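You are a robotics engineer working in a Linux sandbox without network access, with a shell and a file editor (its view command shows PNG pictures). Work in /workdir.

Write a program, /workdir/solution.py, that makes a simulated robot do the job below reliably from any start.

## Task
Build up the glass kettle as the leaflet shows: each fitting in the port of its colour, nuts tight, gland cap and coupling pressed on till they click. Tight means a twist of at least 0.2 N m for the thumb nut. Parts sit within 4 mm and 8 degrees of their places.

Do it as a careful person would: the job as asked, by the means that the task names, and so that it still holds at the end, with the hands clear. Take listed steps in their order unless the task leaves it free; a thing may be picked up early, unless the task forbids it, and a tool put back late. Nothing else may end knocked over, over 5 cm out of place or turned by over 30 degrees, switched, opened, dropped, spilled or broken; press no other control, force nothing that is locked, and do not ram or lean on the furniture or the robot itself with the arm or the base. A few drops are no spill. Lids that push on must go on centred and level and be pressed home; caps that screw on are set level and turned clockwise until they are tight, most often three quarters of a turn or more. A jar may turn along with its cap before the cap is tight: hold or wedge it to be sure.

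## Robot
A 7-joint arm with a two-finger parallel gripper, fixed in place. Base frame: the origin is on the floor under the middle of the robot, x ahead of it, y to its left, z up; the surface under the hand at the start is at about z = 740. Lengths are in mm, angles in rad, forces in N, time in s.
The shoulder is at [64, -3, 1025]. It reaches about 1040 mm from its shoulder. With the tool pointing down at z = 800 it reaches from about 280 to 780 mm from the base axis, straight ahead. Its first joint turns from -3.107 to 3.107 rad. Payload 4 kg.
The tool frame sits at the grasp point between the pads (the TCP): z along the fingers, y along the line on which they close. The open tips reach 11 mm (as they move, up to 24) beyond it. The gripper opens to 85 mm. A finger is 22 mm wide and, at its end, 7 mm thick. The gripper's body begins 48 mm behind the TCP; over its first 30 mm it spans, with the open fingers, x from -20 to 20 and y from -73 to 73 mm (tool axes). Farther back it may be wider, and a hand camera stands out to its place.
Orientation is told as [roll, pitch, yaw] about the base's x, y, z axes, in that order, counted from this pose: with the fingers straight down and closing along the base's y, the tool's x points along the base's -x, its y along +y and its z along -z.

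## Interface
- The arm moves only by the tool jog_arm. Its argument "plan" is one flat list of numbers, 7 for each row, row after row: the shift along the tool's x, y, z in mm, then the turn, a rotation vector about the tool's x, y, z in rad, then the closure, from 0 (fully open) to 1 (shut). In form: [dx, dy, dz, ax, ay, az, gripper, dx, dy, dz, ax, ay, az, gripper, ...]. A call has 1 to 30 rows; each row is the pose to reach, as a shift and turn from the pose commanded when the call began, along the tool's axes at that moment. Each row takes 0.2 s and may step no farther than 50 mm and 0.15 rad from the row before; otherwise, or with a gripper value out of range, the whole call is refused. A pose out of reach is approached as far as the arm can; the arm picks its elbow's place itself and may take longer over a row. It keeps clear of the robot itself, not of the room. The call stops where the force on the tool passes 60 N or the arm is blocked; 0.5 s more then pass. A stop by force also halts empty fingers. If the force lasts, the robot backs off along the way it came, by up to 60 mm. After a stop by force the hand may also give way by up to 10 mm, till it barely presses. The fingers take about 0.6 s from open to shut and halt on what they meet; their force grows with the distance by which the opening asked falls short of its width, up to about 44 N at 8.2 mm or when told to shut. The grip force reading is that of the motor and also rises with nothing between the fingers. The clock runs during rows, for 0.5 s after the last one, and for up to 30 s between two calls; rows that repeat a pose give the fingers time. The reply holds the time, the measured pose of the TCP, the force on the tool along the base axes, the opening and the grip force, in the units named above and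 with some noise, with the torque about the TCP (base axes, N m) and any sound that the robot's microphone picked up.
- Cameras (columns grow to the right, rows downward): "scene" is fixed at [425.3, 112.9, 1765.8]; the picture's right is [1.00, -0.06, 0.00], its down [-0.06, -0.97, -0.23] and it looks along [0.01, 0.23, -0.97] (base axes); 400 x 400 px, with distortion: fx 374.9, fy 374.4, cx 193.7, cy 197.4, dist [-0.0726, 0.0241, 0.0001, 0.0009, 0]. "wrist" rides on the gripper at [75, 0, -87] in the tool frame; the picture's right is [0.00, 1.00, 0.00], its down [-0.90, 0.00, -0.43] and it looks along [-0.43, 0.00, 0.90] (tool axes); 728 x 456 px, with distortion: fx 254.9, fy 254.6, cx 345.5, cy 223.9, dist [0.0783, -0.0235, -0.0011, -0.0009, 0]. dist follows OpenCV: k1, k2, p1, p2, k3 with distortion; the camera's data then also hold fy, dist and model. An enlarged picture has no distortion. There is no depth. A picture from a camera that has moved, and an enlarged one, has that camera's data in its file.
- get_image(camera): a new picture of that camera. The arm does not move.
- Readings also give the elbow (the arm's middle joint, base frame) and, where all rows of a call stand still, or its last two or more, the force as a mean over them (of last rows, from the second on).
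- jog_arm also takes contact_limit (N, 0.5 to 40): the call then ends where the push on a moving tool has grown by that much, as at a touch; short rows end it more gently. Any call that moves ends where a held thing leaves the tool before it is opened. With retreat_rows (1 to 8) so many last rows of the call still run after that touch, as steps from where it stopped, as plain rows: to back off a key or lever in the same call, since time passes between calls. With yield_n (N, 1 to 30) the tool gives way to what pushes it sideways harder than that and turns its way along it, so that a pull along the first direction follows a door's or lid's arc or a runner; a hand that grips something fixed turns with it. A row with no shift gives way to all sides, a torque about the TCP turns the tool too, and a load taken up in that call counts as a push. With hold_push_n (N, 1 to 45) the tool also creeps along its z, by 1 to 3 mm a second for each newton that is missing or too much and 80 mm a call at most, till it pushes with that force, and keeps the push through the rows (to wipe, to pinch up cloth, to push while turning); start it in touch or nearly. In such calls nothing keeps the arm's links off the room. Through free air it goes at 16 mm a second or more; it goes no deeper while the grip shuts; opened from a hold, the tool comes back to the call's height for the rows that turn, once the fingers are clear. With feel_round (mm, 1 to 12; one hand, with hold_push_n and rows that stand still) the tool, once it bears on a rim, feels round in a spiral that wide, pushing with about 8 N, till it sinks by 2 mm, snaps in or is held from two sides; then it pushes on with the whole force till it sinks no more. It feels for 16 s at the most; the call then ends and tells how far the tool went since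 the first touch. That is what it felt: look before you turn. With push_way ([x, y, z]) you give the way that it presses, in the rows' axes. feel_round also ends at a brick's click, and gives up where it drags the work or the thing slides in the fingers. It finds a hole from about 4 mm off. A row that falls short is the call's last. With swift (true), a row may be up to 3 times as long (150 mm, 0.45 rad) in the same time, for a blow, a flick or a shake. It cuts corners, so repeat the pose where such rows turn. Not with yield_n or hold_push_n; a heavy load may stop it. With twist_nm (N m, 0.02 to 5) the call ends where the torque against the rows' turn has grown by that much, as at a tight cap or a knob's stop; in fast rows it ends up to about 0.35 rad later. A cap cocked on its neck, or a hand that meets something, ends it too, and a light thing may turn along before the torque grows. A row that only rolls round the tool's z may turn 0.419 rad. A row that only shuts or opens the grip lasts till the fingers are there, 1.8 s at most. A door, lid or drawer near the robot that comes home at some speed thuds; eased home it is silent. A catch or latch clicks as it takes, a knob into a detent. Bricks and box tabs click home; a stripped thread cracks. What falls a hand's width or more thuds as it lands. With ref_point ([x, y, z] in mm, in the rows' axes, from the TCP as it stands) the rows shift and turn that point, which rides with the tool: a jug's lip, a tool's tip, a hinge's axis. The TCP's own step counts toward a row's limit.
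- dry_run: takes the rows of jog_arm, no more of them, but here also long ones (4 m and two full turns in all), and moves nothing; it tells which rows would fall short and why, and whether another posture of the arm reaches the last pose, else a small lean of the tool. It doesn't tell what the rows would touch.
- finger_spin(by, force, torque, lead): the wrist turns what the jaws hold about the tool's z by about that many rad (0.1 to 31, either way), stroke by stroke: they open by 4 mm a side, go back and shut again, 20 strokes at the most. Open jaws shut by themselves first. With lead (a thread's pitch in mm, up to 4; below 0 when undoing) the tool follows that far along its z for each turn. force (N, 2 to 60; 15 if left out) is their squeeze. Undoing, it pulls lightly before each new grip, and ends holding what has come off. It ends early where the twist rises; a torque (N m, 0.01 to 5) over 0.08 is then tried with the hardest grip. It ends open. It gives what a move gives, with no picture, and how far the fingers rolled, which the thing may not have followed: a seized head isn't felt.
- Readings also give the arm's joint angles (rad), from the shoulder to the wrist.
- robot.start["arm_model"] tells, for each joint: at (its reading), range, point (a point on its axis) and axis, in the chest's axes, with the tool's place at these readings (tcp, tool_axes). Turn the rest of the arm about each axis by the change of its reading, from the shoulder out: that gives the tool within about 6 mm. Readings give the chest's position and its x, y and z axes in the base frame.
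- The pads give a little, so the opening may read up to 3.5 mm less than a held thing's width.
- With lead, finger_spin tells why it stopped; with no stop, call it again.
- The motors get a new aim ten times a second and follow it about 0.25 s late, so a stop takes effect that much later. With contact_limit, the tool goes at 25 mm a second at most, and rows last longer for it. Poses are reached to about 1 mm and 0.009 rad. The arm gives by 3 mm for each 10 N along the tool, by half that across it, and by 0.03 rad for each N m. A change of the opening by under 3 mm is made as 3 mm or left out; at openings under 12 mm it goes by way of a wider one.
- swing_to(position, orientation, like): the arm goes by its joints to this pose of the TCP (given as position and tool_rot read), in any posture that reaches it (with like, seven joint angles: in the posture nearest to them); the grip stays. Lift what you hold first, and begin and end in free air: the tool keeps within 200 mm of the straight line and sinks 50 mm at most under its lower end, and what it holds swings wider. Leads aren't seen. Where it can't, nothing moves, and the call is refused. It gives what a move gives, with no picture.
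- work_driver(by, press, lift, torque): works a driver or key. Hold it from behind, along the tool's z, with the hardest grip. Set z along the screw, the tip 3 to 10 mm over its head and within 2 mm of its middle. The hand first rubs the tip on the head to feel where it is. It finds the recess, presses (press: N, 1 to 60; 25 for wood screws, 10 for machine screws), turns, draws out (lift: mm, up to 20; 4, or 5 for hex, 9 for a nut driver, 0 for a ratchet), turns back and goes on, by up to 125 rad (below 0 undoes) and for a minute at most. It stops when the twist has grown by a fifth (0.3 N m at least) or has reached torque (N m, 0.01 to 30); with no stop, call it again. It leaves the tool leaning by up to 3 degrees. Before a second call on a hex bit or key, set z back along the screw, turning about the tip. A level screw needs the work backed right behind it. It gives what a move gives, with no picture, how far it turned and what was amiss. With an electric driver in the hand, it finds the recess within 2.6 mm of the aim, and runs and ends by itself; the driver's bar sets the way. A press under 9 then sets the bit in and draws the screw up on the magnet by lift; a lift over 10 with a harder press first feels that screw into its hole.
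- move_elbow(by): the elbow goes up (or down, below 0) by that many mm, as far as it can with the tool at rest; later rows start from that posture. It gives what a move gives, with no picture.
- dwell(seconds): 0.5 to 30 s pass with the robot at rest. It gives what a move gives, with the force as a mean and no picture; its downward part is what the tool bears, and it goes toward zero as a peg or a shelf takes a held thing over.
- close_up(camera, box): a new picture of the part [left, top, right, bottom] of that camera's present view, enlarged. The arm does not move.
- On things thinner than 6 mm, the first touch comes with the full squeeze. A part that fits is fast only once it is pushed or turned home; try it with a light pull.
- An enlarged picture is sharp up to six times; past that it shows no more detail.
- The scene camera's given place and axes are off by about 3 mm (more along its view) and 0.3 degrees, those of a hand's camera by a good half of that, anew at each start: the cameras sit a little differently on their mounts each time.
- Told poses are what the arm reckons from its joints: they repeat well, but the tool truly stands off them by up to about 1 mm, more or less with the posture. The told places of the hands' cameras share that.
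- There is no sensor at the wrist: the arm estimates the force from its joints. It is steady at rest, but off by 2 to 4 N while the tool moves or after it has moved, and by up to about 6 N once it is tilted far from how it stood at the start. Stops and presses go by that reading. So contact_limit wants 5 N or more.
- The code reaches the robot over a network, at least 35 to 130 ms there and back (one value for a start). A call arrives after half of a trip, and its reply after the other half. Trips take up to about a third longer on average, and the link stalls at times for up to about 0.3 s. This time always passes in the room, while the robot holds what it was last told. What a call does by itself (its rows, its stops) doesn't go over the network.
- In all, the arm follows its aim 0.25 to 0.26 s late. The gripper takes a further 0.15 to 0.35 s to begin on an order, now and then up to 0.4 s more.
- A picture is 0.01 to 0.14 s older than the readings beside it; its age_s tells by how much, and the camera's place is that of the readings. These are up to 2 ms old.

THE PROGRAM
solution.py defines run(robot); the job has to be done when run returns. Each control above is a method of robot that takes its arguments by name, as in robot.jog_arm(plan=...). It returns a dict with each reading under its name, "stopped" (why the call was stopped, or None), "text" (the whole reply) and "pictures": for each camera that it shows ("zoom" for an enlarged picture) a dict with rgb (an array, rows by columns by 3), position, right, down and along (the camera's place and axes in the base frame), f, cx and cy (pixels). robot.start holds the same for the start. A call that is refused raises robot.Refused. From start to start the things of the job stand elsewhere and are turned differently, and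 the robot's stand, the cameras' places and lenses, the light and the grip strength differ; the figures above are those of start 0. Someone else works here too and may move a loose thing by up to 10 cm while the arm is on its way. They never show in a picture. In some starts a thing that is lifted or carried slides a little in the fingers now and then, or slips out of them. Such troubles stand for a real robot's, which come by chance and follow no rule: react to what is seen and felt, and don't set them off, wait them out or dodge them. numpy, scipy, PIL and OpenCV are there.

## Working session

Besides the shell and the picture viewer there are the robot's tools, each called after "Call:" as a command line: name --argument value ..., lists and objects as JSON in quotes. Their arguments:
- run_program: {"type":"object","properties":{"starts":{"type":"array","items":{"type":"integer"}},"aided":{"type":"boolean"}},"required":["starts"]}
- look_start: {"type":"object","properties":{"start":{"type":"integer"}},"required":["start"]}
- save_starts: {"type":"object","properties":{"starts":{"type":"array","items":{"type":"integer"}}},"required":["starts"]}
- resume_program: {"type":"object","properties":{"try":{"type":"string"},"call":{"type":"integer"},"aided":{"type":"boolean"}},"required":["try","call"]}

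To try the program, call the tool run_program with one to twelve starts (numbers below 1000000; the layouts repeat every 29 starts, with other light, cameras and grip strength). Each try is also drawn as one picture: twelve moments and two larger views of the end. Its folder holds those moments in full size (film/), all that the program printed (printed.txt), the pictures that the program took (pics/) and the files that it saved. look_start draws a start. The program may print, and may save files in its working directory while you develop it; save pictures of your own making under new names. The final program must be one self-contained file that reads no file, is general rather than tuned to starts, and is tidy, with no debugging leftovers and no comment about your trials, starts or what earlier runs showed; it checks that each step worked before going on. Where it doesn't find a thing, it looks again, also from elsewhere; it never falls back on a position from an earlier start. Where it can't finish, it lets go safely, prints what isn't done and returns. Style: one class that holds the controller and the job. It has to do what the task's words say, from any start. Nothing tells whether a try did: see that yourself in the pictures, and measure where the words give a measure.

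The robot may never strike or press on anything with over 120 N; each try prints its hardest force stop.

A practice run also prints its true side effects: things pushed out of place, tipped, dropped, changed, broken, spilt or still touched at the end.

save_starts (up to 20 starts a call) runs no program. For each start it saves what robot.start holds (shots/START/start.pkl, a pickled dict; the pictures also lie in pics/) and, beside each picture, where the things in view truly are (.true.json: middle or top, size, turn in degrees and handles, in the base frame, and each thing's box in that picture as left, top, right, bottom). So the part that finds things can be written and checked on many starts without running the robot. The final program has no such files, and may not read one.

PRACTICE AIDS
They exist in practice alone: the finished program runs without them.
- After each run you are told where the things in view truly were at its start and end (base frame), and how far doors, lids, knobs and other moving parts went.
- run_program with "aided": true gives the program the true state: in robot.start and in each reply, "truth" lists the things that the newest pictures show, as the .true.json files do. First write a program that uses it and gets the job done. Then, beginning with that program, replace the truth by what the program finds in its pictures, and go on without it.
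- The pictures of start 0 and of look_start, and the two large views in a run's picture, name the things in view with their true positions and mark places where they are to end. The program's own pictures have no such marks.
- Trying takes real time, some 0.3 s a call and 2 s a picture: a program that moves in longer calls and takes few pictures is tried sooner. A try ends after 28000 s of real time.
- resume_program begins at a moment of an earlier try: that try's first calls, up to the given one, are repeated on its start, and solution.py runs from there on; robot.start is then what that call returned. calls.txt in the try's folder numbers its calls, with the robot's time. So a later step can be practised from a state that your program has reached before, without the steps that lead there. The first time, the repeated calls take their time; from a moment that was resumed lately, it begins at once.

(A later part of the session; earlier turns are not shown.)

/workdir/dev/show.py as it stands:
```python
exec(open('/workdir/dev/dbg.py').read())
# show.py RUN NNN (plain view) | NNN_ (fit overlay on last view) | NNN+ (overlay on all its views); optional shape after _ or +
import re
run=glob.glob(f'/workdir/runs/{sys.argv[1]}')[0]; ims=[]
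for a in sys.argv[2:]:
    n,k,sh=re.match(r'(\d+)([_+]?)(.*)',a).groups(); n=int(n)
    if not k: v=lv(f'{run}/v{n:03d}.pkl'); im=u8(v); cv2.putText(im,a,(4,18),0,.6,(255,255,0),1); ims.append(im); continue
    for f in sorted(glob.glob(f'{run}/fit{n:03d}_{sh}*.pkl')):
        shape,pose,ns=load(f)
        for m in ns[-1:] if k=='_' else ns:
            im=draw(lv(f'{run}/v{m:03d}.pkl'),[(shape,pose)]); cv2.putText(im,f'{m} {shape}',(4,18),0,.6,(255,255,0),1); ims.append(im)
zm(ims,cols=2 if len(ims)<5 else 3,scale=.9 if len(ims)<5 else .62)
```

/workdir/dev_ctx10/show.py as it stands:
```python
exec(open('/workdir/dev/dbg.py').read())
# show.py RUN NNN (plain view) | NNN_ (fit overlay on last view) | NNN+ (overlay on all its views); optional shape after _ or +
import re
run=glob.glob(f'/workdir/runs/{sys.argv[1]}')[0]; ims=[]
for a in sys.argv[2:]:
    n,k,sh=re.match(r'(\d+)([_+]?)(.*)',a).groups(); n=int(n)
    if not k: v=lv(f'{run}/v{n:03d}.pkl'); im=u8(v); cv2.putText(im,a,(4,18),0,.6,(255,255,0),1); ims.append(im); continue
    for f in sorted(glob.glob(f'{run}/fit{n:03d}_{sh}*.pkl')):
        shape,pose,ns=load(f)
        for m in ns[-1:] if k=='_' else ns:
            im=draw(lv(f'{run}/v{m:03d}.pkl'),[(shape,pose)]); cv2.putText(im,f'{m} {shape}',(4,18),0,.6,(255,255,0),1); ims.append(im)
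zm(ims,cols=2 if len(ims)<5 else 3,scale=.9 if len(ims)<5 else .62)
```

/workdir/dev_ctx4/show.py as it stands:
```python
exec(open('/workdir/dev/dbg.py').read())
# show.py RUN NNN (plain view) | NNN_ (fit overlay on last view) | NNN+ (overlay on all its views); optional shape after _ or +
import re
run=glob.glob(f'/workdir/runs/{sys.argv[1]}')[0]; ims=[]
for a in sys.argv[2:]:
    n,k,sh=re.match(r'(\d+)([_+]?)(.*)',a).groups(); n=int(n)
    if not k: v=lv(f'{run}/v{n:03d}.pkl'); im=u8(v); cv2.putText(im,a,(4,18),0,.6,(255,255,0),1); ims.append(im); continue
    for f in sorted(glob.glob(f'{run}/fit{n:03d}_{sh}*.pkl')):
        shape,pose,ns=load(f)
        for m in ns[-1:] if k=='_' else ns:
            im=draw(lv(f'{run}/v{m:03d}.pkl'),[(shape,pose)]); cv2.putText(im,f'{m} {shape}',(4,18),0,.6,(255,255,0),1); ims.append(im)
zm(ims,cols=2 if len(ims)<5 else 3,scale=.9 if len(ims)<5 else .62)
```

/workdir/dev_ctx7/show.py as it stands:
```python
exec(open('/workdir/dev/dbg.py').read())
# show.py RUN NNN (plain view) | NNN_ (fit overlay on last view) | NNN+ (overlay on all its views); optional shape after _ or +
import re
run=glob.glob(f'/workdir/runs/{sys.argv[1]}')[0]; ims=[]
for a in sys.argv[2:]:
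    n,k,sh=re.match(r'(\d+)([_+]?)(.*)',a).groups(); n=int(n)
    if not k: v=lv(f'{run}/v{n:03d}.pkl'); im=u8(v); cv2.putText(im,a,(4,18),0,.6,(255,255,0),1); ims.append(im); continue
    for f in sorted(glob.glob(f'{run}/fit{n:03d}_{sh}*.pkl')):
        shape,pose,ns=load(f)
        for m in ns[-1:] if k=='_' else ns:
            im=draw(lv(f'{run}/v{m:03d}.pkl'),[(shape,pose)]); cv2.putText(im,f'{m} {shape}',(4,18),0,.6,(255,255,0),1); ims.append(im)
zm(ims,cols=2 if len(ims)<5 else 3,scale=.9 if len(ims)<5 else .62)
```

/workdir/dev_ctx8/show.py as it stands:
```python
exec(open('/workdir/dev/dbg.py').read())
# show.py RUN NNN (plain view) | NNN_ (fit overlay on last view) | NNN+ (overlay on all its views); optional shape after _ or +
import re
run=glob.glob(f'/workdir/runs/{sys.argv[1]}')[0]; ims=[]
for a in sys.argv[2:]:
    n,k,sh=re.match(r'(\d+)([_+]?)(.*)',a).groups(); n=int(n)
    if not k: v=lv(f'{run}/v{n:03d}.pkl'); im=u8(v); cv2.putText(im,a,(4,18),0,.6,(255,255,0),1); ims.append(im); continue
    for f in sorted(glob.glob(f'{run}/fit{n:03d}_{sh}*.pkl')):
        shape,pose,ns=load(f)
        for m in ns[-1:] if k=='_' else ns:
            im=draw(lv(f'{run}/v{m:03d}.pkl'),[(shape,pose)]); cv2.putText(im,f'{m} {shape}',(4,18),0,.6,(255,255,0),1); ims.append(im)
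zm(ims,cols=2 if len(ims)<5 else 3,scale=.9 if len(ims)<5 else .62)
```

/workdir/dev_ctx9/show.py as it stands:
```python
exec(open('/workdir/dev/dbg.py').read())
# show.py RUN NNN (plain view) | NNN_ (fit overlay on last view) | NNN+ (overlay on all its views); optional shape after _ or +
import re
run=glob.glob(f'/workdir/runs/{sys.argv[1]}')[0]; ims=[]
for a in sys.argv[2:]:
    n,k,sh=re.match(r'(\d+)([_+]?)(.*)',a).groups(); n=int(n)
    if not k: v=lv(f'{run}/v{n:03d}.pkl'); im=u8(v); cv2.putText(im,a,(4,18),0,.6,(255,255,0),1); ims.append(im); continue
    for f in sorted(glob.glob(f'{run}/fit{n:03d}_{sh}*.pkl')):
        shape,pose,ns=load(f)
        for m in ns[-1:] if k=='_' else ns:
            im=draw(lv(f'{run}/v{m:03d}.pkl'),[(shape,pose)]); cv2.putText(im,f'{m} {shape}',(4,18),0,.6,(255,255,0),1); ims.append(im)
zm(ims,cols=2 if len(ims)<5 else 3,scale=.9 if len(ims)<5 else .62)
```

Call:
run_program --starts '[183,194,185,184,186,188,195,196]'

```text
start 183: the program ran to its end; ended at 1553 s after 906 calls; force stops 0; side effects: none; picture: runs/036_start183/film.png
truly, at the start (base frame, mm): paddle stirrer middle [426.0, 549.0, 755.0], turned -141.0 degrees; seal ring middle [483.0, 53.0, 746.0], turned -25.0 degrees; head plate middle [280.0, 229.0, 762.0], turned -152.0 degrees; stirrer gland middle [305.0, 419.0, 817.0], turned -45.0 degrees; thermometer pocket middle [344.0, 543.0, 749.0], turned -136.0 degrees; stem thermometer middle [405.0, 412.0, 750.0], turned 15.0 degrees; dropping funnel middle [676.0, 233.0, 757.0], turned 157.0 degrees; funnel stopper middle [566.0, -43.0, 779.0], turned -45.0 degrees; coil condenser middle [449.0, 61.0, 803.0], turned -59.0 degrees; vacuum nozzle middle [651.0, 42.0,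 788.0], turned -45.0 degrees; gland cap middle [617.0, 383.0, 747.0], turned -176.0 degrees; stirrer coupling middle [577.0, -107.0, 751.0], turned 146.0 degrees; thumb nut middle [606.0, 97.0, 748.0], turned -25.0 degrees; thumb nut middle [792.0, 57.0, 748.0], turned 6.0 degrees; thumb nut middle [502.0, 438.0, 748.0], turned -120.0 degrees; yellow plug middle [632.0, -156.0, 747.0], turned -47.0 degrees
truly, at the end (base frame, mm): head plate middle [523.0, 274.0, 874.0], turned -45.0 degrees; stirrer gland middle [515.0, 267.0, 897.0], turned 140.0 degrees; thermometer pocket middle [489.0, 240.0, 852.0], turned -168.0 degrees; stem thermometer middle [489.0, 240.0, 867.0], turned -159.0 degrees; dropping funnel middle [551.0, 257.0, 908.0], turned 180.0 degrees; funnel stopper middle [551.0, 257.0, 974.0], turned -130.0 degrees; coil condenser middle [509.0, 303.0, 919.0], turned 100.0 degrees; vacuum nozzle middle [505.0, 302.0, 992.0], turned -109.0 degrees; gland cap middle [515.0, 267.0, 919.0], turned -154.0 degrees; stirrer coupling middle [515.0, 267.0, 943.0], turned -132.0 degrees; thumb nut middle [445.0, 286.0, 871.0], turned 45.0 degrees; thumb nut middle [533.0, 198.0, 871.0], turned 172.0 degrees; thumb nut middle [566.0, 318.0, 871.0], turned 170.0 degrees; glass kettle middle [515.0, 267.0, 810.0], turned -45.0 degrees
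The kettle is built up.

start 194: the program ran to its end; ended at 1598 s after 927 calls; force stops 0; side effects: none; picture: runs/036_start194/film.png
truly, at the start (base frame, mm): paddle stirrer middle [618.0, -16.0, 755.0], turned -5.0 degrees; seal ring middle [375.0, -383.0, 746.0], turned -93.0 degrees; head plate middle [367.0, -110.0, 762.0], turned 13.0 degrees; stirrer gland middle [512.0, 31.0, 817.0], turned -90.0 degrees; thermometer pocket middle [527.0, -32.0, 749.0], turned 152.0 degrees; stem thermometer middle [720.0, -26.0, 750.0], turned 110.0 degrees; dropping funnel middle [657.0, -436.0, 757.0], turned -69.0 degrees; funnel stopper middle [370.0, -481.0, 779.0], turned -90.0 degrees; coil condenser middle [312.0, -495.0, 803.0], turned 150.0 degrees; vacuum nozzle middle [490.0, -481.0, 788.0], turned -90.0 degrees; gland cap middle [580.0, -95.0, 747.0], turned -157.0 degrees; stirrer coupling middle [502.0, -377.0, 751.0], turned -91.0 degrees; thumb nut middle [679.0, -335.0, 748.0], turned -128.0 degrees; thumb nut middle [699.0, -201.0, 748.0], turned -9.0 degrees; thumb nut middle [586.0, -361.0, 748.0], turned -66.0 degrees; glass kettle middle [553.0, -225.0, 810.0], turned -90.0 degrees
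truly, at the end (base frame, mm): seal ring middle [554.0, -225.0, 846.0], turned 92.0 degrees; head plate middle [564.0, -225.0, 874.0], turned -90.0 degrees; stirrer gland middle [553.0, -225.0, 897.0], turned 106.0 degrees; stem thermometer middle [517.0, -225.0, 867.0], turned 67.0 degrees; dropping funnel middle [571.0, -256.0, 908.0], turned -14.0 degrees; funnel stopper middle [571.0, -256.0, 974.0], turned -172.0 degrees; coil condenser middle [575.0, -191.0, 919.0], turned 117.0 degrees; vacuum nozzle middle [572.0, -193.0, 992.0], turned -109.0 degrees; gland cap middle [553.0, -225.0, 919.0], turned -24.0 degrees; stirrer coupling middle [553.0, -225.0, 943.0], turned -88.0 degrees; thumb nut middle [625.0, -225.0, 871.0], turned 145.0 degrees; thumb nut middle [517.0, -162.0, 871.0], turned -153.0 degrees; thumb nut middle [517.0, -287.0, 871.0], turned -155.0 degrees; glass kettle middle [553.0, -225.0, 810.0], turned -90.0 degrees
Trying again: the fingers missed the nut 2.
The kettle is built up.

start 185: the program ran to its end; ended at 1715 s after 927 calls; force stops 0; side effects: none; picture: runs/036_start185/film.png
truly, at the start (base frame, mm): paddle stirrer middle [290.0, 634.0, 755.0], turned -147.0 degrees; seal ring middle [431.0, 231.0, 746.0], turned -43.0 degrees; head plate middle [281.0, 429.0, 762.0], turned 135.0 degrees; stirrer gland middle [269.0, 596.0, 817.0], turned -45.0 degrees; thermometer pocket middle [132.0, 415.0, 747.0], turned 81.0 degrees; stem thermometer middle [537.0, 575.0, 750.0], turned 102.0 degrees; dropping funnel middle [721.0, 213.0, 757.0], turned -59.0 degrees; funnel stopper middle [531.0, 134.0, 779.0], turned -45.0 degrees; coil condenser middle [548.0, 297.0, 755.0], turned 117.0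 degrees; vacuum nozzle middle [616.0, 218.0, 788.0], turned -45.0 degrees; gland cap middle [379.0, 710.0, 747.0], turned 136.0 degrees; stirrer coupling middle [348.0, 291.0, 751.0], turned -31.0 degrees; thumb nut middle [408.0, 338.0, 748.0], turned -41.0 degrees; thumb nut middle [380.0, 517.0, 748.0], turned -99.0 degrees; thumb nut middle [440.0, 602.0, 748.0], turned 160.0 degrees; yellow plug middle [597.0, 21.0, 747.0], turned -47.0 degrees
truly, at the end (base frame, mm): head plate middle [487.0, 452.0, 874.0], turned -45.0 degrees; stirrer gland middle [479.0, 444.0, 897.0], turned -45.0 degrees; thermometer pocket middle [453.0, 418.0, 852.0], turned -175.0 degrees; stem thermometer middle [453.0, 418.0, 867.0], turned 123.0 degrees; dropping funnel middle [515.0, 434.0, 908.0], turned -150.0 degrees; funnel stopper middle [515.0, 434.0, 974.0], turned -169.0 degrees; coil condenser middle [473.0, 481.0, 919.0], turned 112.0 degrees; vacuum nozzle middle [470.0, 479.0, 992.0], turned 32.0 degrees; gland cap middle [479.0, 444.0, 919.0], turned 125.0 degrees; stirrer coupling middle [479.0, 444.0, 943.0], turned 115.0 degrees; thumb nut middle [498.0, 374.0, 871.0], turned -63.0 degrees; thumb nut middle [409.0, 462.0, 871.0], turned -74.0 degrees; thumb nut middle [530.0, 495.0, 871.0], turned -142.0 degrees; glass kettle middle [479.0, 444.0, 810.0], turned -45.0 degrees; leaflet middle [703.0, 617.0, 873.0], turned -48.0 degrees
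Trying again: the plate isn't where it was.
The kettle is built up.

start 184: the program ran to its end; ended at 1253 s after 743 calls; force stops 0; side effects: none; picture: runs/036_start184/film.png
truly, at the start (base frame, mm): paddle stirrer middle [606.0, 67.0, 764.0], turned 116.0 degrees; seal ring middle [385.0, -250.0, 746.0], turned -172.0 degrees; head plate middle [326.0, 58.0, 762.0], turned 178.0 degrees; stirrer gland middle [462.0, 181.0, 817.0], turned -90.0 degrees; thermometer pocket middle [497.0, 79.0, 749.0], turned 177.0 degrees; stem thermometer middle [670.0, 167.0, 750.0], turned -114.0 degrees; dropping funnel middle [583.0, -233.0, 757.0], turned -98.0 degrees; funnel stopper middle [320.0, -331.0, 779.0], turned -90.0 degrees; coil condenser middle [324.0, -118.0, 803.0], turned -128.0 degrees; vacuum nozzle middle [440.0, -331.0, 788.0], turned -90.0 degrees; gland cap middle [288.0, -149.0, 747.0], turned 143.0 degrees; stirrer coupling middle [265.0, -88.0, 751.0], turned -139.0 degrees; thumb nut middle [669.0, -127.0, 748.0], turned -59.0 degrees; thumb nut middle [602.0, -366.0, 748.0], turned 74.0 degrees; thumb nut middle [492.0, -367.0, 748.0], turned -107.0 degrees; blue plug middle [332.0, -445.0, 747.0], turned -83.0 degrees
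truly, at the end (base frame, mm): paddle stirrer middle [500.0, -73.0, 856.0], turned 29.0 degrees; seal ring middle [507.0, -75.0, 850.0], turned -100.0 degrees; head plate middle [511.0, -73.0, 878.0], turned -88.0 degrees; stirrer gland middle [462.0, 181.0, 817.0], turned -90.0 degrees; thermometer pocket middle [497.0, 79.0, 749.0], turned 177.0 degrees; stem thermometer middle [670.0, 167.0, 750.0], turned -114.0 degrees; dropping funnel middle [583.0, -233.0, 757.0], turned -98.0 degrees; funnel stopper middle [320.0, -331.0, 779.0], turned -90.0 degrees; coil condenser middle [324.0, -118.0, 803.0], turned -128.0 degrees; vacuum nozzle middle [440.0, -331.0, 788.0], turned -90.0 degrees; gland cap middle [288.0, -149.0, 747.0], turned 143.0 degrees; stirrer coupling middle [265.0, -88.0, 751.0], turned -139.0 degrees; thumb nut middle [572.0, -71.0, 874.0], turned -14.0 degrees; thumb nut middle [462.0, -12.0, 874.0], turned -121.0 degrees; thumb nut middle [466.0, -137.0, 874.0], turned 91.0 degrees; glass kettle middle [500.0, -73.0, 810.0], turned -88.0 degrees
Trying again: the nut 1 isn't down on the plate.
Trying again: the nut 1 isn't down on the plate.
Trying again: the nut 1 isn't down on the plate.
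Stopped: the nuts can't be tightened. Not fitted: gland, cap, coupling, pocket, thermometer, funnel, stopper, condenser, nozzle.

start 186: the program ran to its end; ended at 1551 s after 909 calls; force stops 0; side effects: none; picture: runs/036_start186/film.png
truly, at the start (base frame, mm): paddle stirrer middle [303.0, 541.0, 758.0], turned -79.0 degrees; seal ring middle [425.0, 108.0, 746.0], turned -46.0 degrees; head plate middle [245.0, 323.0, 762.0], turned 135.0 degrees; stirrer gland middle [234.0, 490.0, 817.0], turned -45.0 degrees; thermometer pocket middle [281.0, 199.0, 749.0], turned 119.0 degrees; stem thermometer middle [369.0, 499.0, 750.0], turned 146.0 degrees; dropping funnel middle [320.0, 249.0, 757.0], turned -91.0 degrees; funnel stopper middle [496.0, 28.0, 779.0], turned -45.0 degrees; coil condenser middle [673.0, 266.0, 803.0], turned 136.0 degrees; vacuum nozzle middle [581.0, 112.0, 788.0], turned -45.0 degrees; gland cap middle [323.0, 546.0, 747.0], turned -32.0 degrees; stirrer coupling middle [124.0, 303.0, 751.0], turned 36.0 degrees; thumb nut middle [506.0, 172.0, 748.0], turned -54.0 degrees; thumb nut middle [533.0, 462.0, 748.0], turned -9.0 degrees; thumb nut middle [490.0, 502.0, 748.0], turned -113.0 degrees; glass kettle middle [444.0, 338.0, 810.0], turned -45.0 degrees
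truly, at the end (base frame, mm): head plate middle [450.0, 346.0, 874.0], turned -45.0 degrees; stirrer gland middle [443.0, 338.0, 897.0], turned -135.0 degrees; thermometer pocket middle [416.0, 311.0, 852.0], turned 165.0 degrees; stem thermometer middle [416.0, 311.0, 867.0], turned -165.0 degrees; dropping funnel middle [479.0, 329.0, 908.0], turned 59.0 degrees; funnel stopper middle [479.0, 329.0, 974.0], turned -55.0 degrees; coil condenser middle [437.0, 375.0, 919.0], turned 110.0 degrees; vacuum nozzle middle [434.0, 374.0, 992.0], turned -85.0 degrees; gland cap middle [443.0, 338.0, 919.0], turned 6.0 degrees; stirrer coupling middle [443.0, 338.0, 943.0], turned -171.0 degrees; thumb nut middle [462.0, 268.0, 871.0], turned -89.0 degrees; thumb nut middle [374.0, 357.0, 871.0], turned -109.0 degrees; thumb nut middle [494.0, 388.0, 871.0], turned 118.0 degrees; glass kettle middle [443.0, 338.0, 810.0], turned -45.0 degrees; leaflet middle [670.0, 535.0, 873.0], turned -45.0 degrees
Trying again: the funnel isn't where it was.
The kettle is built up.

start 188: the program ran to its end; ended at 1582 s after 861 calls; force stops 0; side effects: none; picture: runs/036_start188/film.png
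truly, at the start (base frame, mm): paddle stirrer middle [403.0, 506.0, 755.0], turned -67.0 degrees; seal ring middle [755.0, 253.0, 746.0], turned -162.0 degrees; head plate middle [333.0, 293.0, 762.0], turned 136.0 degrees; stirrer gland middle [340.0, 455.0, 817.0], turned -45.0 degrees; thermometer pocket middle [385.0, 160.0, 749.0], turned -125.0 degrees; stem thermometer middle [455.0, 461.0, 750.0], turned -37.0 degrees; dropping funnel middle [508.0, 142.0, 757.0], turned 90.0 degrees; funnel stopper middle [602.0, -8.0, 779.0], turned -45.0 degrees; coil condenser middle [621.0, 410.0, 803.0], turned -108.0 degrees; vacuum nozzle middle [687.0, 77.0, 788.0], turned -45.0 degrees; gland cap middle [676.0, 363.0, 747.0], turned -84.0 degrees; stirrer coupling middle [645.0, 157.0, 751.0], turned -146.0 degrees; thumb nut middle [567.0, 44.0, 748.0], turned 47.0 degrees; thumb nut middle [776.0, 92.0, 748.0], turned -5.0 degrees; thumb nut middle [579.0, 441.0, 748.0], turned 171.0 degrees; glass kettle middle [550.0, 303.0, 810.0], turned -45.0 degrees
truly, at the end (base frame, mm): seal ring middle [548.0, 302.0, 846.0], turned -135.0 degrees; head plate middle [556.0, 310.0, 874.0], turned -45.0 degrees; stirrer gland middle [549.0, 302.0, 897.0], turned -111.0 degrees; thermometer pocket middle [521.0, 276.0, 852.0], turned 153.0 degrees; stem thermometer middle [521.0, 276.0, 867.0], turned -135.0 degrees; dropping funnel middle [584.0, 293.0, 908.0], turned 55.0 degrees; funnel stopper middle [585.0, 293.0, 974.0], turned 93.0 degrees; coil condenser middle [535.0, 339.0, 919.0], turned -106.0 degrees; vacuum nozzle middle [538.0, 338.0, 992.0], turned -45.0 degrees; gland cap middle [549.0, 302.0, 919.0], turned 46.0 degrees; stirrer coupling middle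 [549.0, 302.0, 943.0], turned -165.0 degrees; thumb nut middle [600.0, 353.0, 871.0], turned 103.0 degrees; thumb nut middle [479.0, 321.0, 871.0], turned 11.0 degrees; thumb nut middle [568.0, 233.0, 871.0], turned -55.0 degrees; glass kettle middle [549.0, 302.0, 810.0], turned -45.0 degrees; leaflet middle [777.0, 529.0, 873.0], turned -45.0 degrees
The kettle is built up.

start 195: the program ran to its end; ended at 1494 s after 841 calls; force stops 0; side effects: none; picture: runs/036_start195/film.png
truly, at the start (base frame, mm): paddle stirrer middle [359.0, 603.0, 755.0], turned 57.0 degrees; seal ring middle [475.0, 141.0, 746.0], turned -135.0 degrees; head plate middle [280.0, 311.0, 762.0], turned 43.0 degrees; stirrer gland middle [269.0, 525.0, 817.0], turned -45.0 degrees; thermometer pocket middle [149.0, 372.0, 749.0], turned 25.0 degrees; stem thermometer middle [177.0, 466.0, 789.0], turned 160.0 degrees; dropping funnel middle [645.0, 305.0, 757.0], turned 176.0 degrees; funnel stopper middle [531.0, 63.0, 779.0], turned -45.0 degrees; coil condenser middle [591.0, 189.0, 803.0], turned 139.0 degrees; vacuum nozzle middle [616.0, 148.0, 788.0], turned -45.0 degrees; gland cap middle [348.0, 553.0, 747.0], turned -97.0 degrees; stirrer coupling middle [424.0, 227.0, 751.0], turned -105.0 degrees; thumb nut middle [372.0, 430.0, 748.0], turned -42.0 degrees; thumb nut middle [368.0, 167.0, 748.0], turned -147.0 degrees; thumb nut middle [429.0, 613.0, 748.0], turned 48.0 degrees; collar nut middle [136.0, 627.0, 753.0], turned -45.0 degrees
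truly, at the end (base frame, mm): seal ring middle [479.0, 374.0, 846.0], turned -46.0 degrees; head plate middle [487.0, 381.0, 874.0], turned -45.0 degrees; stirrer gland middle [479.0, 374.0, 897.0], turned -55.0 degrees; thermometer pocket middle [453.0, 347.0, 852.0], turned -161.0 degrees; stem thermometer middle [454.0, 347.0, 867.0], turned -149.0 degrees; dropping funnel middle [515.0, 364.0, 908.0], turned 171.0 degrees; funnel stopper middle [516.0, 364.0, 974.0], turned 71.0 degrees; coil condenser middle [473.0, 407.0, 919.0], turned 42.0 degrees; vacuum nozzle middle [471.0, 409.0, 992.0], turned 73.0 degrees; gland cap middle [479.0, 374.0, 919.0], turned 71.0 degrees; stirrer coupling middle [479.0, 373.0, 943.0], turned -102.0 degrees; thumb nut middle [410.0, 392.0, 871.0], turned -38.0 degrees; thumb nut middle [530.0, 424.0, 871.0], turned 164.0 degrees; thumb nut middle [498.0, 304.0, 871.0], turned 76.0 degrees; glass kettle middle [479.0, 373.0, 810.0], turned -45.0 degrees; leaflet middle [651.0, 617.0, 873.0], turned -53.0 degrees
The kettle is built up.

start 196: the program ran to its end; ended at 1114 s after 853 calls; force stops 0; side effects: none; picture: runs/036_start196/film.png
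truly, at the start (base frame, mm): paddle stirrer middle [689.0, 321.0, 755.0], turned 163.0 degrees; seal ring middle [475.0, 115.0, 746.0], turned -84.0 degrees; head plate middle [297.0, 318.0, 762.0], turned 140.0 degrees; stirrer gland middle [305.0, 490.0, 817.0], turned -45.0 degrees; thermometer pocket middle [217.0, 402.0, 790.0], turned -45.0 degrees; stem thermometer middle [421.0, 494.0, 750.0], turned 156.0 degrees; dropping funnel middle [594.0, 216.0, 757.0], turned 38.0 degrees; funnel stopper middle [566.0, 28.0, 779.0], turned -45.0 degrees; coil condenser middle [512.0, 73.0, 815.0], turned 60.0 degrees; vacuum nozzle middle [651.0, 112.0, 788.0], turned -45.0 degrees; gland cap middle [169.0, 361.0, 747.0], turned -72.0 degrees; stirrer coupling middle [488.0, 542.0, 751.0], turned 135.0 degrees; thumb nut middle [588.0, 485.0, 748.0], turned 35.0 degrees; thumb nut middle [405.0, 232.0, 748.0], turned -173.0 degrees; thumb nut middle [811.0, 275.0, 748.0], turned -71.0 degrees; collar nut middle [172.0, 592.0, 753.0], turned -45.0 degrees
truly, at the end (base frame, mm): paddle stirrer middle [515.0, 338.0, 856.0], turned 120.0 degrees; seal ring middle [514.0, 339.0, 846.0], turned -22.0 degrees; head plate middle [297.0, 318.0, 762.0], turned 140.0 degrees; stirrer gland middle [305.0, 490.0, 817.0], turned -45.0 degrees; thermometer pocket middle [217.0, 402.0, 790.0], turned -45.0 degrees; stem thermometer middle [421.0, 494.0, 750.0], turned 156.0 degrees; dropping funnel middle [594.0, 216.0, 757.0], turned 38.0 degrees; funnel stopper middle [566.0, 28.0, 779.0], turned -45.0 degrees; coil condenser middle [508.0, 488.0, 754.0], turned -105.0 degrees; vacuum nozzle middle [651.0, 112.0, 788.0], turned -45.0 degrees; gland cap middle [169.0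, 361.0, 747.0], turned -72.0 degrees; stirrer coupling middle [488.0, 542.0, 751.0], turned 135.0 degrees; thumb nut middle [588.0, 485.0, 748.0], turned 35.0 degrees; thumb nut middle [405.0, 232.0, 748.0], turned -173.0 degrees; thumb nut middle [811.0, 275.0, 748.0], turned -71.0 degrees; glass kettle middle [515.0, 338.0, 810.0], turned -45.0 degrees
Trying again: there is no way to take the plate.
Trying again: the plate isn't to be found.
Trying again: the plate isn't to be found.
Trying again: the plate isn't to be found.
Trying again: the plate isn't to be found.
Trying again: the plate isn't to be found.
Trying again: the plate isn't to be found.
```

```bash
cd /workdir; W=190 ./S 036_start184 SURVEY "state.*nut 1" | grep -v JUDGE | head -60
```

```text
SURVEY cpu 76 20949 251
== state 109 survey
PLAN ring cost 1.21 on [51.95 -2.26 27.95] lean 0 pickz -1.00 open 38 rel 38 short 0 cpu 0.6 
PLAN pocket cost 2.22 on [ 0.54 16.14 76. ] lean 90 pickz -0.99 open 32 rel 46 short 0 cpu 1.9 
MEASURE 115 ring d [ 0.21 0.61 -1.3 ] tilt 0.5 rel [ 174.51 -118.5 0.03] tiltabs 0.2 support 0.89 
MEASURE 115 ring d [-0.03 -0.09 -0.13] tilt 0.1 rel [ 174.6 -118.53 -0.1 ] tiltabs 0.2 support 0.87 
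HELD 125 ring [-0.89 -0.03 -0.6 ] [-0.18 -0.17 0.03] support 0.77 cpu 4.1 was 
MEASURE 127 kettle d [ 0.18 -0.2 -0.04] tilt 0.0 rel [ 0.2 0.18 -0.04] tiltabs 0.1 support 0.64 
INSERT ring True [0.37 0.53 0.78]
MEASURE 139 ring d [ 0.02 0.7 -0.24] tilt 0.2 rel [-0.7 0.02 99.76] tiltabs 0.2 support 0.96 
MEASURE 139 ring d [ 0.02 0.7 -4.24] tilt 0.2 rel [-0.7 0.02 99.76] tiltabs 0.2 support 0.96 
MEASURE 139 ring d [-1.15 0.4 -2.97] tilt 7.5 rel [ -0.41 -1.14 105.03] tiltabs 7.4 support 0.57 
MEASURE 139 ring d [-1.12 0.4 -6.89] tilt 7.4 rel [ -0.41 -1.12 105.11] tiltabs 7.4 support 0.57 
CHECK ring -0.24
== state 139 ring
PLAN stirrer cost 3.57 on [ 10.67 9.07 102.47] lean 75 pickz -0.68 open 32 rel 24 short 0 cpu 9.4 
PLAN pocket cost 1.51 on [ 1.7 14.05 76. ] lean 90 pickz -1.00 open 46 rel 46 short 0 cpu 0.7 
MEASURE 147 stirrer d [-0.43 -0.95 0.46] tilt 0.6 rel [-100.34 22.51 28.14] tiltabs 91.2 support 0.71 
MEASURE 147 stirrer d [ 0.78 -3.26 -5.54] tilt 3.2 rel [-97.08 23.29 22.61] tiltabs 88.5 support 0.79 
MEASURE 163 kettle d [-0.05 -0.1 -0.02] tilt 0.1 rel [ 0.1 -0.05 -0.02] tiltabs 0.1 support 0.56 
HELD 167 stirrer [-0.93 0.63 -0.61] [ 0.01 -2.17 -0.03] support 0.57 cpu 4.3 was 
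HELD 174 stirrer [-0.6 -0.45 -0.4 ] [-0.01 -0.21 0.03] support 0.55 cpu 4.4 was 
INSERT stirrer True [ 0.19 -0.53 0.81]
MEASURE 190 shaft d [-0.51 0.79 1.81] tilt 0.0 rel [ -0.79 -0.51 192.81] tiltabs 0.1 support 0.64 
CHECK stirrer 1.81
== state 190 stirrer
PLAN plate cost 1.30 on [-3.62 -0.16 53.51] lean 15 pickz -0.97 open 49 rel 49 short 0 cpu 1.6 
PLAN pocket cost 1.75 on [ 1.7 14.05 76. ] lean 90 pickz -1.00 open 46 rel 46 short 0 cpu 0.8 
MEASURE 196 plate d [-0.22 0.32 -0.27] tilt 0.1 rel [-143.4 -177.36 -0.39] tiltabs 0.1 support 0.76 
MEASURE 196 plate d [-0.19 0.12 -0.21] tilt 0.1 rel [-143.52 -177.56 -0.61] tiltabs 0.1 support 0.76 
HELD 206 plate [-0.15 -0.15 0.09] [0.3 0.05 0.03] support 0.70 cpu 12.8 was 
MEASURE 208 kettle d [-0.4 -0.12 0.01] tilt 0.0 rel [ 0.12 -0.4 0.01] tiltabs 0.0 support 0.58 
INSERT plate True [0.01 0.35 3.3 ]
MEASURE 224 plate d [-0.29 0.43 2.24] tilt 3.1 rel [ -0.43 -0.29 114.24] tiltabs 3.1 support 0.60 
MEASURE 224 plate d [-0.3 0.43 -1.76] tilt 3.1 rel [ -0.43 -0.29 114.24] tiltabs 3.1 support 0.60 
MEASURE 224 plate d [-0.29 0.43 -5.76] tilt 3.1 rel [ -0.43 -0.29 114.24] tiltabs 3.1 support 0.60 
MEASURE 224 plate d [-0.29 0.43 -9.76] tilt 3.1 rel [ -0.43 -0.29 114.24] tiltabs 3.1 support 0.60 
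MEASURE 224 shaft d [-0.69 1.21 0.01] tilt 0.0 rel [ -1.21 -0.67 191.01] tiltabs 0.1 support 0.45 
CHECK plate 2.24
== state 224 plate
PLAN nut 1 cost 0.73 on [ 0. 0. 27.57] lean 0 pickz -1.00 open 47 rel 47 short 0 cpu 1.4 
PLAN pocket cost 1.75 on [ 1.7 14.05 76. ] lean 90 pickz -1.00 open 46 rel 46 short 0 cpu 0.9 
MEASURE 230 nut 1 d [0.23 0.47 0.2 ] tilt 0.0 rel [ 53. 166.33 0.79] tiltabs 0.0 support 0.87 
MEASURE 230 nut 1 d [ 0.9 0.61 -2.06] tilt 0.0 rel [ 52.4 167.24 -1.28] tiltabs 0.0 support 0.90 
HELD 240 nut 1 [-0.51 0.73 -0.35] [-0. 0.02 0. ] support 0.83 cpu 3.2 was 
MEASURE 242 stud d [-0.21 0.6 0.02] tilt 0.0 rel [ -0.6 71.79 122.02] tiltabs 0.1 support 0.80 
INSERT nut 1 True [0.44 0.59 8.31]
MEASURE 253 nut 1 d [-0.52 0.59 7.04] tilt 0.0 rel [ -0.6 71.49 129.04] tiltabs 0.1 support 0.88 
MEASURE 253 nut 1 d [-0.52 0.59 3.04] tilt 0.0 rel [ -0.6 71.49 129.04] tiltabs 0.1 support 0.88 
MEASURE 253 nut 1 d [-0.52 0.59 -0.96] tilt 0.0 rel [ -0.6 71.49 129.04] tiltabs 0.1 support 0.88 
MEASURE 253 nut 1 d [-0.52 0.59 -4.96] tilt 0.0 rel [ -0.6 71.49 129.04] tiltabs 0.1 support 0.88 
CHECK nut 1 7.04
== state 253 nut 1
```

```bash
cd /workdir && grep IDENT runs/036_start196/log.txt | head -3 | cut -c1-700; W=150 ./S 036_start196 "state.*stirrer" "there is no way" | grep -v MEAS | head -60
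```

```text
IDENT cpu 65 {'plate': ([305, 325, 762], 0), 'ring': ([475, 114, 746], 0), 'coupling': ([488, 541, 752], 0), 'stopper': ([567, 27, 779], 0), 'nozzle': ([651, 112, 788], 0), 'funnel': ([594, 215, 756], 87), 'pocket': ([218, 401, 790], 0), 'stirrer': ([689, 321, 756], 96), 'nut 1': ([588, 484, 749], 0), 'nut 2': ([811, 275, 748], 0), 'nut 3': ([406, 231, 749], 0), 'condenser': ([509, 74, 815], 0), 'cap': ([171, 360, 748], 0), 'gland': ([305, 325, 771], 0), 'thermometer': ([421, 493, 752], 81)}
IDENT cpu 39 {'coupling': ([488, 541, 752], 0), 'stopper': ([567, 27, 779], 0), 'nozzle': ([651, 112, 788], 0), 'funnel': ([594, 215, 756], 87), 'pocket': ([218, 401, 790], 0), 'nut 1': ([588, 484, 749], 0), 'nut 2': ([811, 275, 748], 0), 'nut 3': ([406, 231, 749], 0), 'cap': ([171, 360, 748], 0), 'gland': ([305, 325, 771], 0), 'thermometer': ([421, 493, 752], 81), 'condenser': ([501, 462, 756], 90)}
IDENT cpu 51 {'coupling': ([488, 541, 752], 0), 'stopper': ([567, 27, 779], 0), 'nozzle': ([651, 112, 788], 0), 'funnel': ([594, 215, 756], 87), 'pocket': ([218, 401, 790], 0), 'nut 1': ([588, 484, 749], 0), 'nut 2': ([811, 275, 748], 0), 'nut 3': ([406, 231, 749], 0), 'cap': ([171, 360, 748], 0), 'gland': ([305, 325, 771], 0), 'thermometer': ([421, 493, 752], 81), 'condenser': ([507, 484, 756], 90)}
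== state 199 stirrer
LYING ON plate ['gland']
PLAN gland None cpu 7.3 
PLAN gland None cpu 7.2 
PLAN gland None cpu 7.2 
PLAN gland None cpu 0.0 
PLAN plate None cpu 3.9 
PLAN plate None cpu 3.7 
PLAN plate cost 0.94 on [ 0. 0. 55.48] lean 0 pickz -1.00 open 49 rel 49 short 0 cpu 2.9 
PLAN gland None cpu 7.1 
PLAN gland None cpu 7.1 
PLAN gland None cpu 7.2 
PLAN gland None cpu 0.0 
LYING ON plate ['gland']
PLAN gland None cpu 7.3 leeway 3
PLAN gland None cpu 6.7 leeway 3
PLAN gland None cpu 7.1 leeway 3
PLAN gland None cpu 0.0 leeway 3
PLAN plate None cpu 3.9 leeway 3
PLAN plate None cpu 3.8 leeway 3
PLAN plate cost 0.94 on [ 0. 0. 55.48] lean 0 pickz -1.00 open 49 rel 49 short 0 cpu 2.8 leeway 3
PLAN gland None cpu 6.7 leeway 3
PLAN gland None cpu 7.3 leeway 3
PLAN gland None cpu 7.1 leeway 3
PLAN gland None cpu 0.0 leeway 3
LYING ON plate ['gland']
PLAN gland None cpu 7.5 leeway 6
PLAN gland None cpu 7.0 leeway 6
PLAN gland None cpu 7.1 leeway 6
PLAN gland None cpu 0.0 leeway 6
PLAN plate None cpu 4.1 leeway 6
PLAN plate None cpu 3.9 leeway 6
PLAN plate cost 0.94 on [ 0. 0. 55.48] lean 0 pickz -1.00 open 49 rel 49 short 0 cpu 2.9 leeway 6
PLAN gland None cpu 7.0 leeway 6
PLAN gland None cpu 6.9 leeway 6
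PLAN gland None cpu 6.9 leeway 6
PLAN gland None cpu 0.0 leeway 6
LYING ON plate ['gland']
PLAN gland None cpu 7.3 leeway 9
PLAN gland None cpu 7.3 leeway 9
PLAN gland None cpu 7.2 leeway 9
PLAN gland None cpu 0.0 leeway 9
PLAN plate None cpu 3.9 leeway 9
PLAN plate None cpu 3.8 leeway 9
PLAN plate cost 0.94 on [ 0. 0. 55.48] lean 0 pickz -1.00 open 49 rel 49 short 0 cpu 2.9 leeway 9
PLAN gland None cpu 6.9 leeway 9
PLAN gland None cpu 6.9 leeway 9
PLAN gland None cpu 6.9 leeway 9
PLAN gland None cpu 0.0 leeway 9
LYING ON plate ['gland']
PLAN gland None cpu 6.8 leeway 12
PLAN gland None cpu 6.8 leeway 12
PLAN gland None cpu 6.8 leeway 12
PLAN gland None cpu 0.0 leeway 12
PLAN plate None cpu 3.7 leeway 12
PLAN plate None cpu 3.6 leeway 12
PLAN plate cost 0.94 on [ 0. 0. 55.48] lean 0 pickz -1.00 open 49 rel 49 short 0 cpu 2.8 leeway 12
PLAN gland None cpu 6.8 leeway 12
PLAN gland None cpu 6.7 leeway 12
PLAN gland None cpu 6.7 leeway 12
```

```bash
cd /workdir && W=175 ./C 036_start184 164 222 | grep -vE "JUDGE|MEAS|PLAN"; python3 dev/show.py 036_start184 139 167_ 174_ 188 190 208
```

```text
 #168 t226 j 2 p [502.8,-75.2,1040.5] f [0.7,0.7,-1.3] w 9.9 49.9 
 #169 t231 swing 0 p [505.4,-62.1,1040.2] f [0.9,2.1,-1.9] w 9.9 50.2 
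 #170 t232 j 3 p [505.5,-62.0,985.7] f [1.1,3.8,-0.8] w 9.9 49.5 
HELD 174 stirrer [-0.6 -0.45 -0.4 ] [-0.01 -0.21 0.03] support 0.55 cpu 4.4 was 
 #175 t237 j 1 p [506.0,-61.9,969.7] f [0.9,4.3,0.0] w 9.9 49.5 
 #176 t239 j 4 CL p [505.9,-62.0,960.6] f [0.0,3.2,-0.4] w 9.9 49.9 
 #177 t240 j 4 CL p [505.9,-62.6,951.7] f [0.6,3.9,-1.5] w 9.9 49.8 
 #178 t242 j 5 CL p [505.5,-62.5,940.8] f [2.1,3.3,0.1] w 9.9 50.0 
 #179 t245 j 14 CL p [506.0,-63.5,874.0] f [-1.0,0.6,-0.1] w 9.9 49.8 
 #180 t247 j 5 CL p [506.2,-62.4,868.8] f [4.2,2.1,-1.1] w 9.9 49.7 5: TOUCH 
 #181 t248 j 1 p [506.3,-62.3,869.6] f [2.0,0.1,-2.5] w 9.9 50.3 
 #182 t249 j 3 CL p [506.3,-62.6,868.3] f [2.0,0.1,0.8] w 9.9 50.4 3: TOUCH 
INSERT stirrer True [ 0.19 -0.53 0.81]
 #183 t250 j 1 p [508.8,-60.4,868.5] f [5.1,2.2,1.6] w 24.5 0.0 
 #184 t251 j 4 p [514.6,-28.3,878.8] f [1.7,2.8,-0.3] w 24.5 0.1 
 #185 t253 j 4 p [514.9,-29.1,1019.6] f [0.8,2.0,-2.6] w 24.5 0.0 
 #186 t256 swing 0 p [514.2,-6.6,1074.6] f [0.5,0.4,-0.6] w 24.5 0.0 
 #187 t257 j 2 p [514.2,-6.3,1075.7] f [0.2,1.0,-0.4] w 24.5 0.0 
 #189 t259 j 5 p [502.6,-75.2,1035.1] f [1.6,2.0,0.4] w 24.5 0.0 
CHECK stirrer 1.81
== state 190 stirrer
 #191 t263 j 1 p [502.6,-75.0,1035.2] f [1.6,2.0,0.4] w 48.4 0.0 
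 #192 t265 swing 0 p [327.5,138.4,933.0] f [1.2,-0.5,0.2] w 48.4 0.1 
 #193 t266 j 2 p [327.4,137.3,899.1] f [2.2,1.5,-0.2] w 48.4 0.0 
 #195 t268 j 5 p [329.4,68.4,858.5] f [1.9,1.1,-0.6] w 48.4 0.1 
 #197 t270 j 1 p [329.1,67.8,832.9] f [2.4,3.4,1.7] w 48.4 0.0 
 #198 t272 j 7 CL p [328.5,68.9,801.4] f [2.1,-0.5,2.2] w 48.4 0.1 
 #199 t274 j 4 CL p [328.8,68.2,793.0] f [1.9,0.0,0.8] w 48.4 0.0 
 #200 t275 j 1 p [329.4,68.1,793.0] f [2.8,0.2,0.9] w 26.7 44.8 
 #201 t276 j 5 p [329.0,67.7,833.1] f [1.2,-0.1,-5.9] w 26.7 44.6 
 #202 t278 j 4 p [328.5,67.9,973.7] f [1.4,1.7,-3.4] w 26.7 44.6 
 #203 t284 swing 0 p [432.3,-74.1,1067.5] f [-1.3,2.5,-3.1] w 26.7 44.9 
 #204 t285 j 2 p [432.5,-73.3,1067.2] f [-1.4,0.6,-3.8] w 26.7 45.0 
HELD 206 plate [-0.15 -0.15 0.09] [0.3 0.05 0.03] support 0.70 cpu 12.8 was 
 #207 t299 j 5 p [502.8,-71.2,1026.7] f [0.1,-0.3,-4.7] w 26.7 43.9 
 #209 t300 j 1 p [501.3,-70.1,1011.7] f [1.9,0.7,-2.2] w 26.7 44.9 
 #210 t302 j 4 CL p [501.7,-70.8,1002.5] f [1.5,1.8,-2.9] w 26.7 44.3 
 #211 t303 j 4 CL p [501.0,-70.0,993.1] f [1.4,0.1,-2.6] w 26.7 44.6 
 #212 t305 j 4 CL p [502.6,-71.2,983.2] f [1.8,1.0,-2.6] w 26.7 44.8 
 #213 t308 j 15 CL p [501.4,-70.5,911.6] f [0.6,1.2,-3.4] w 26.7 44.6 
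 #214 t310 j 5 CL p [502.0,-70.4,909.1] f [0.7,0.7,-2.4] w 26.7 44.7 4: TOUCH 
 #215 t311 j 4 CL p [502.5,-70.5,909.3] f [0.3,0.3,-2.0] w 26.7 44.8 3: TOUCH 
 #216 t312 j 5 {push: 16.0,} p [501.7,-70.2,908.6] f [-3.9,0.9,12.7] w 26.7 44.8 
INSERT plate True [0.01 0.35 3.3 ]
 #217 t314 j 1 p [502.5,-70.6,908.7] f [1.0,-0.2,-0.7] w 48.4 0.0 
 #218 t316 j 4 p [501.3,-61.7,933.8] f [0.2,0.0,-0.8] w 48.4 0.1 
 #219 t317 j 2 p [501.5,-61.0,1004.8] f [-0.1,1.5,-0.9] w 48.4 0.1 
 #220 t321 swing 0 p [490.2,-144.3,1036.0] f [0.1,1.0,-1.4] w 48.4 0.0 
 #221 t322 j 2 p [490.2,-144.2,1035.8] f [0.1,1.0,-1.5] w 48.4 0.0 
```

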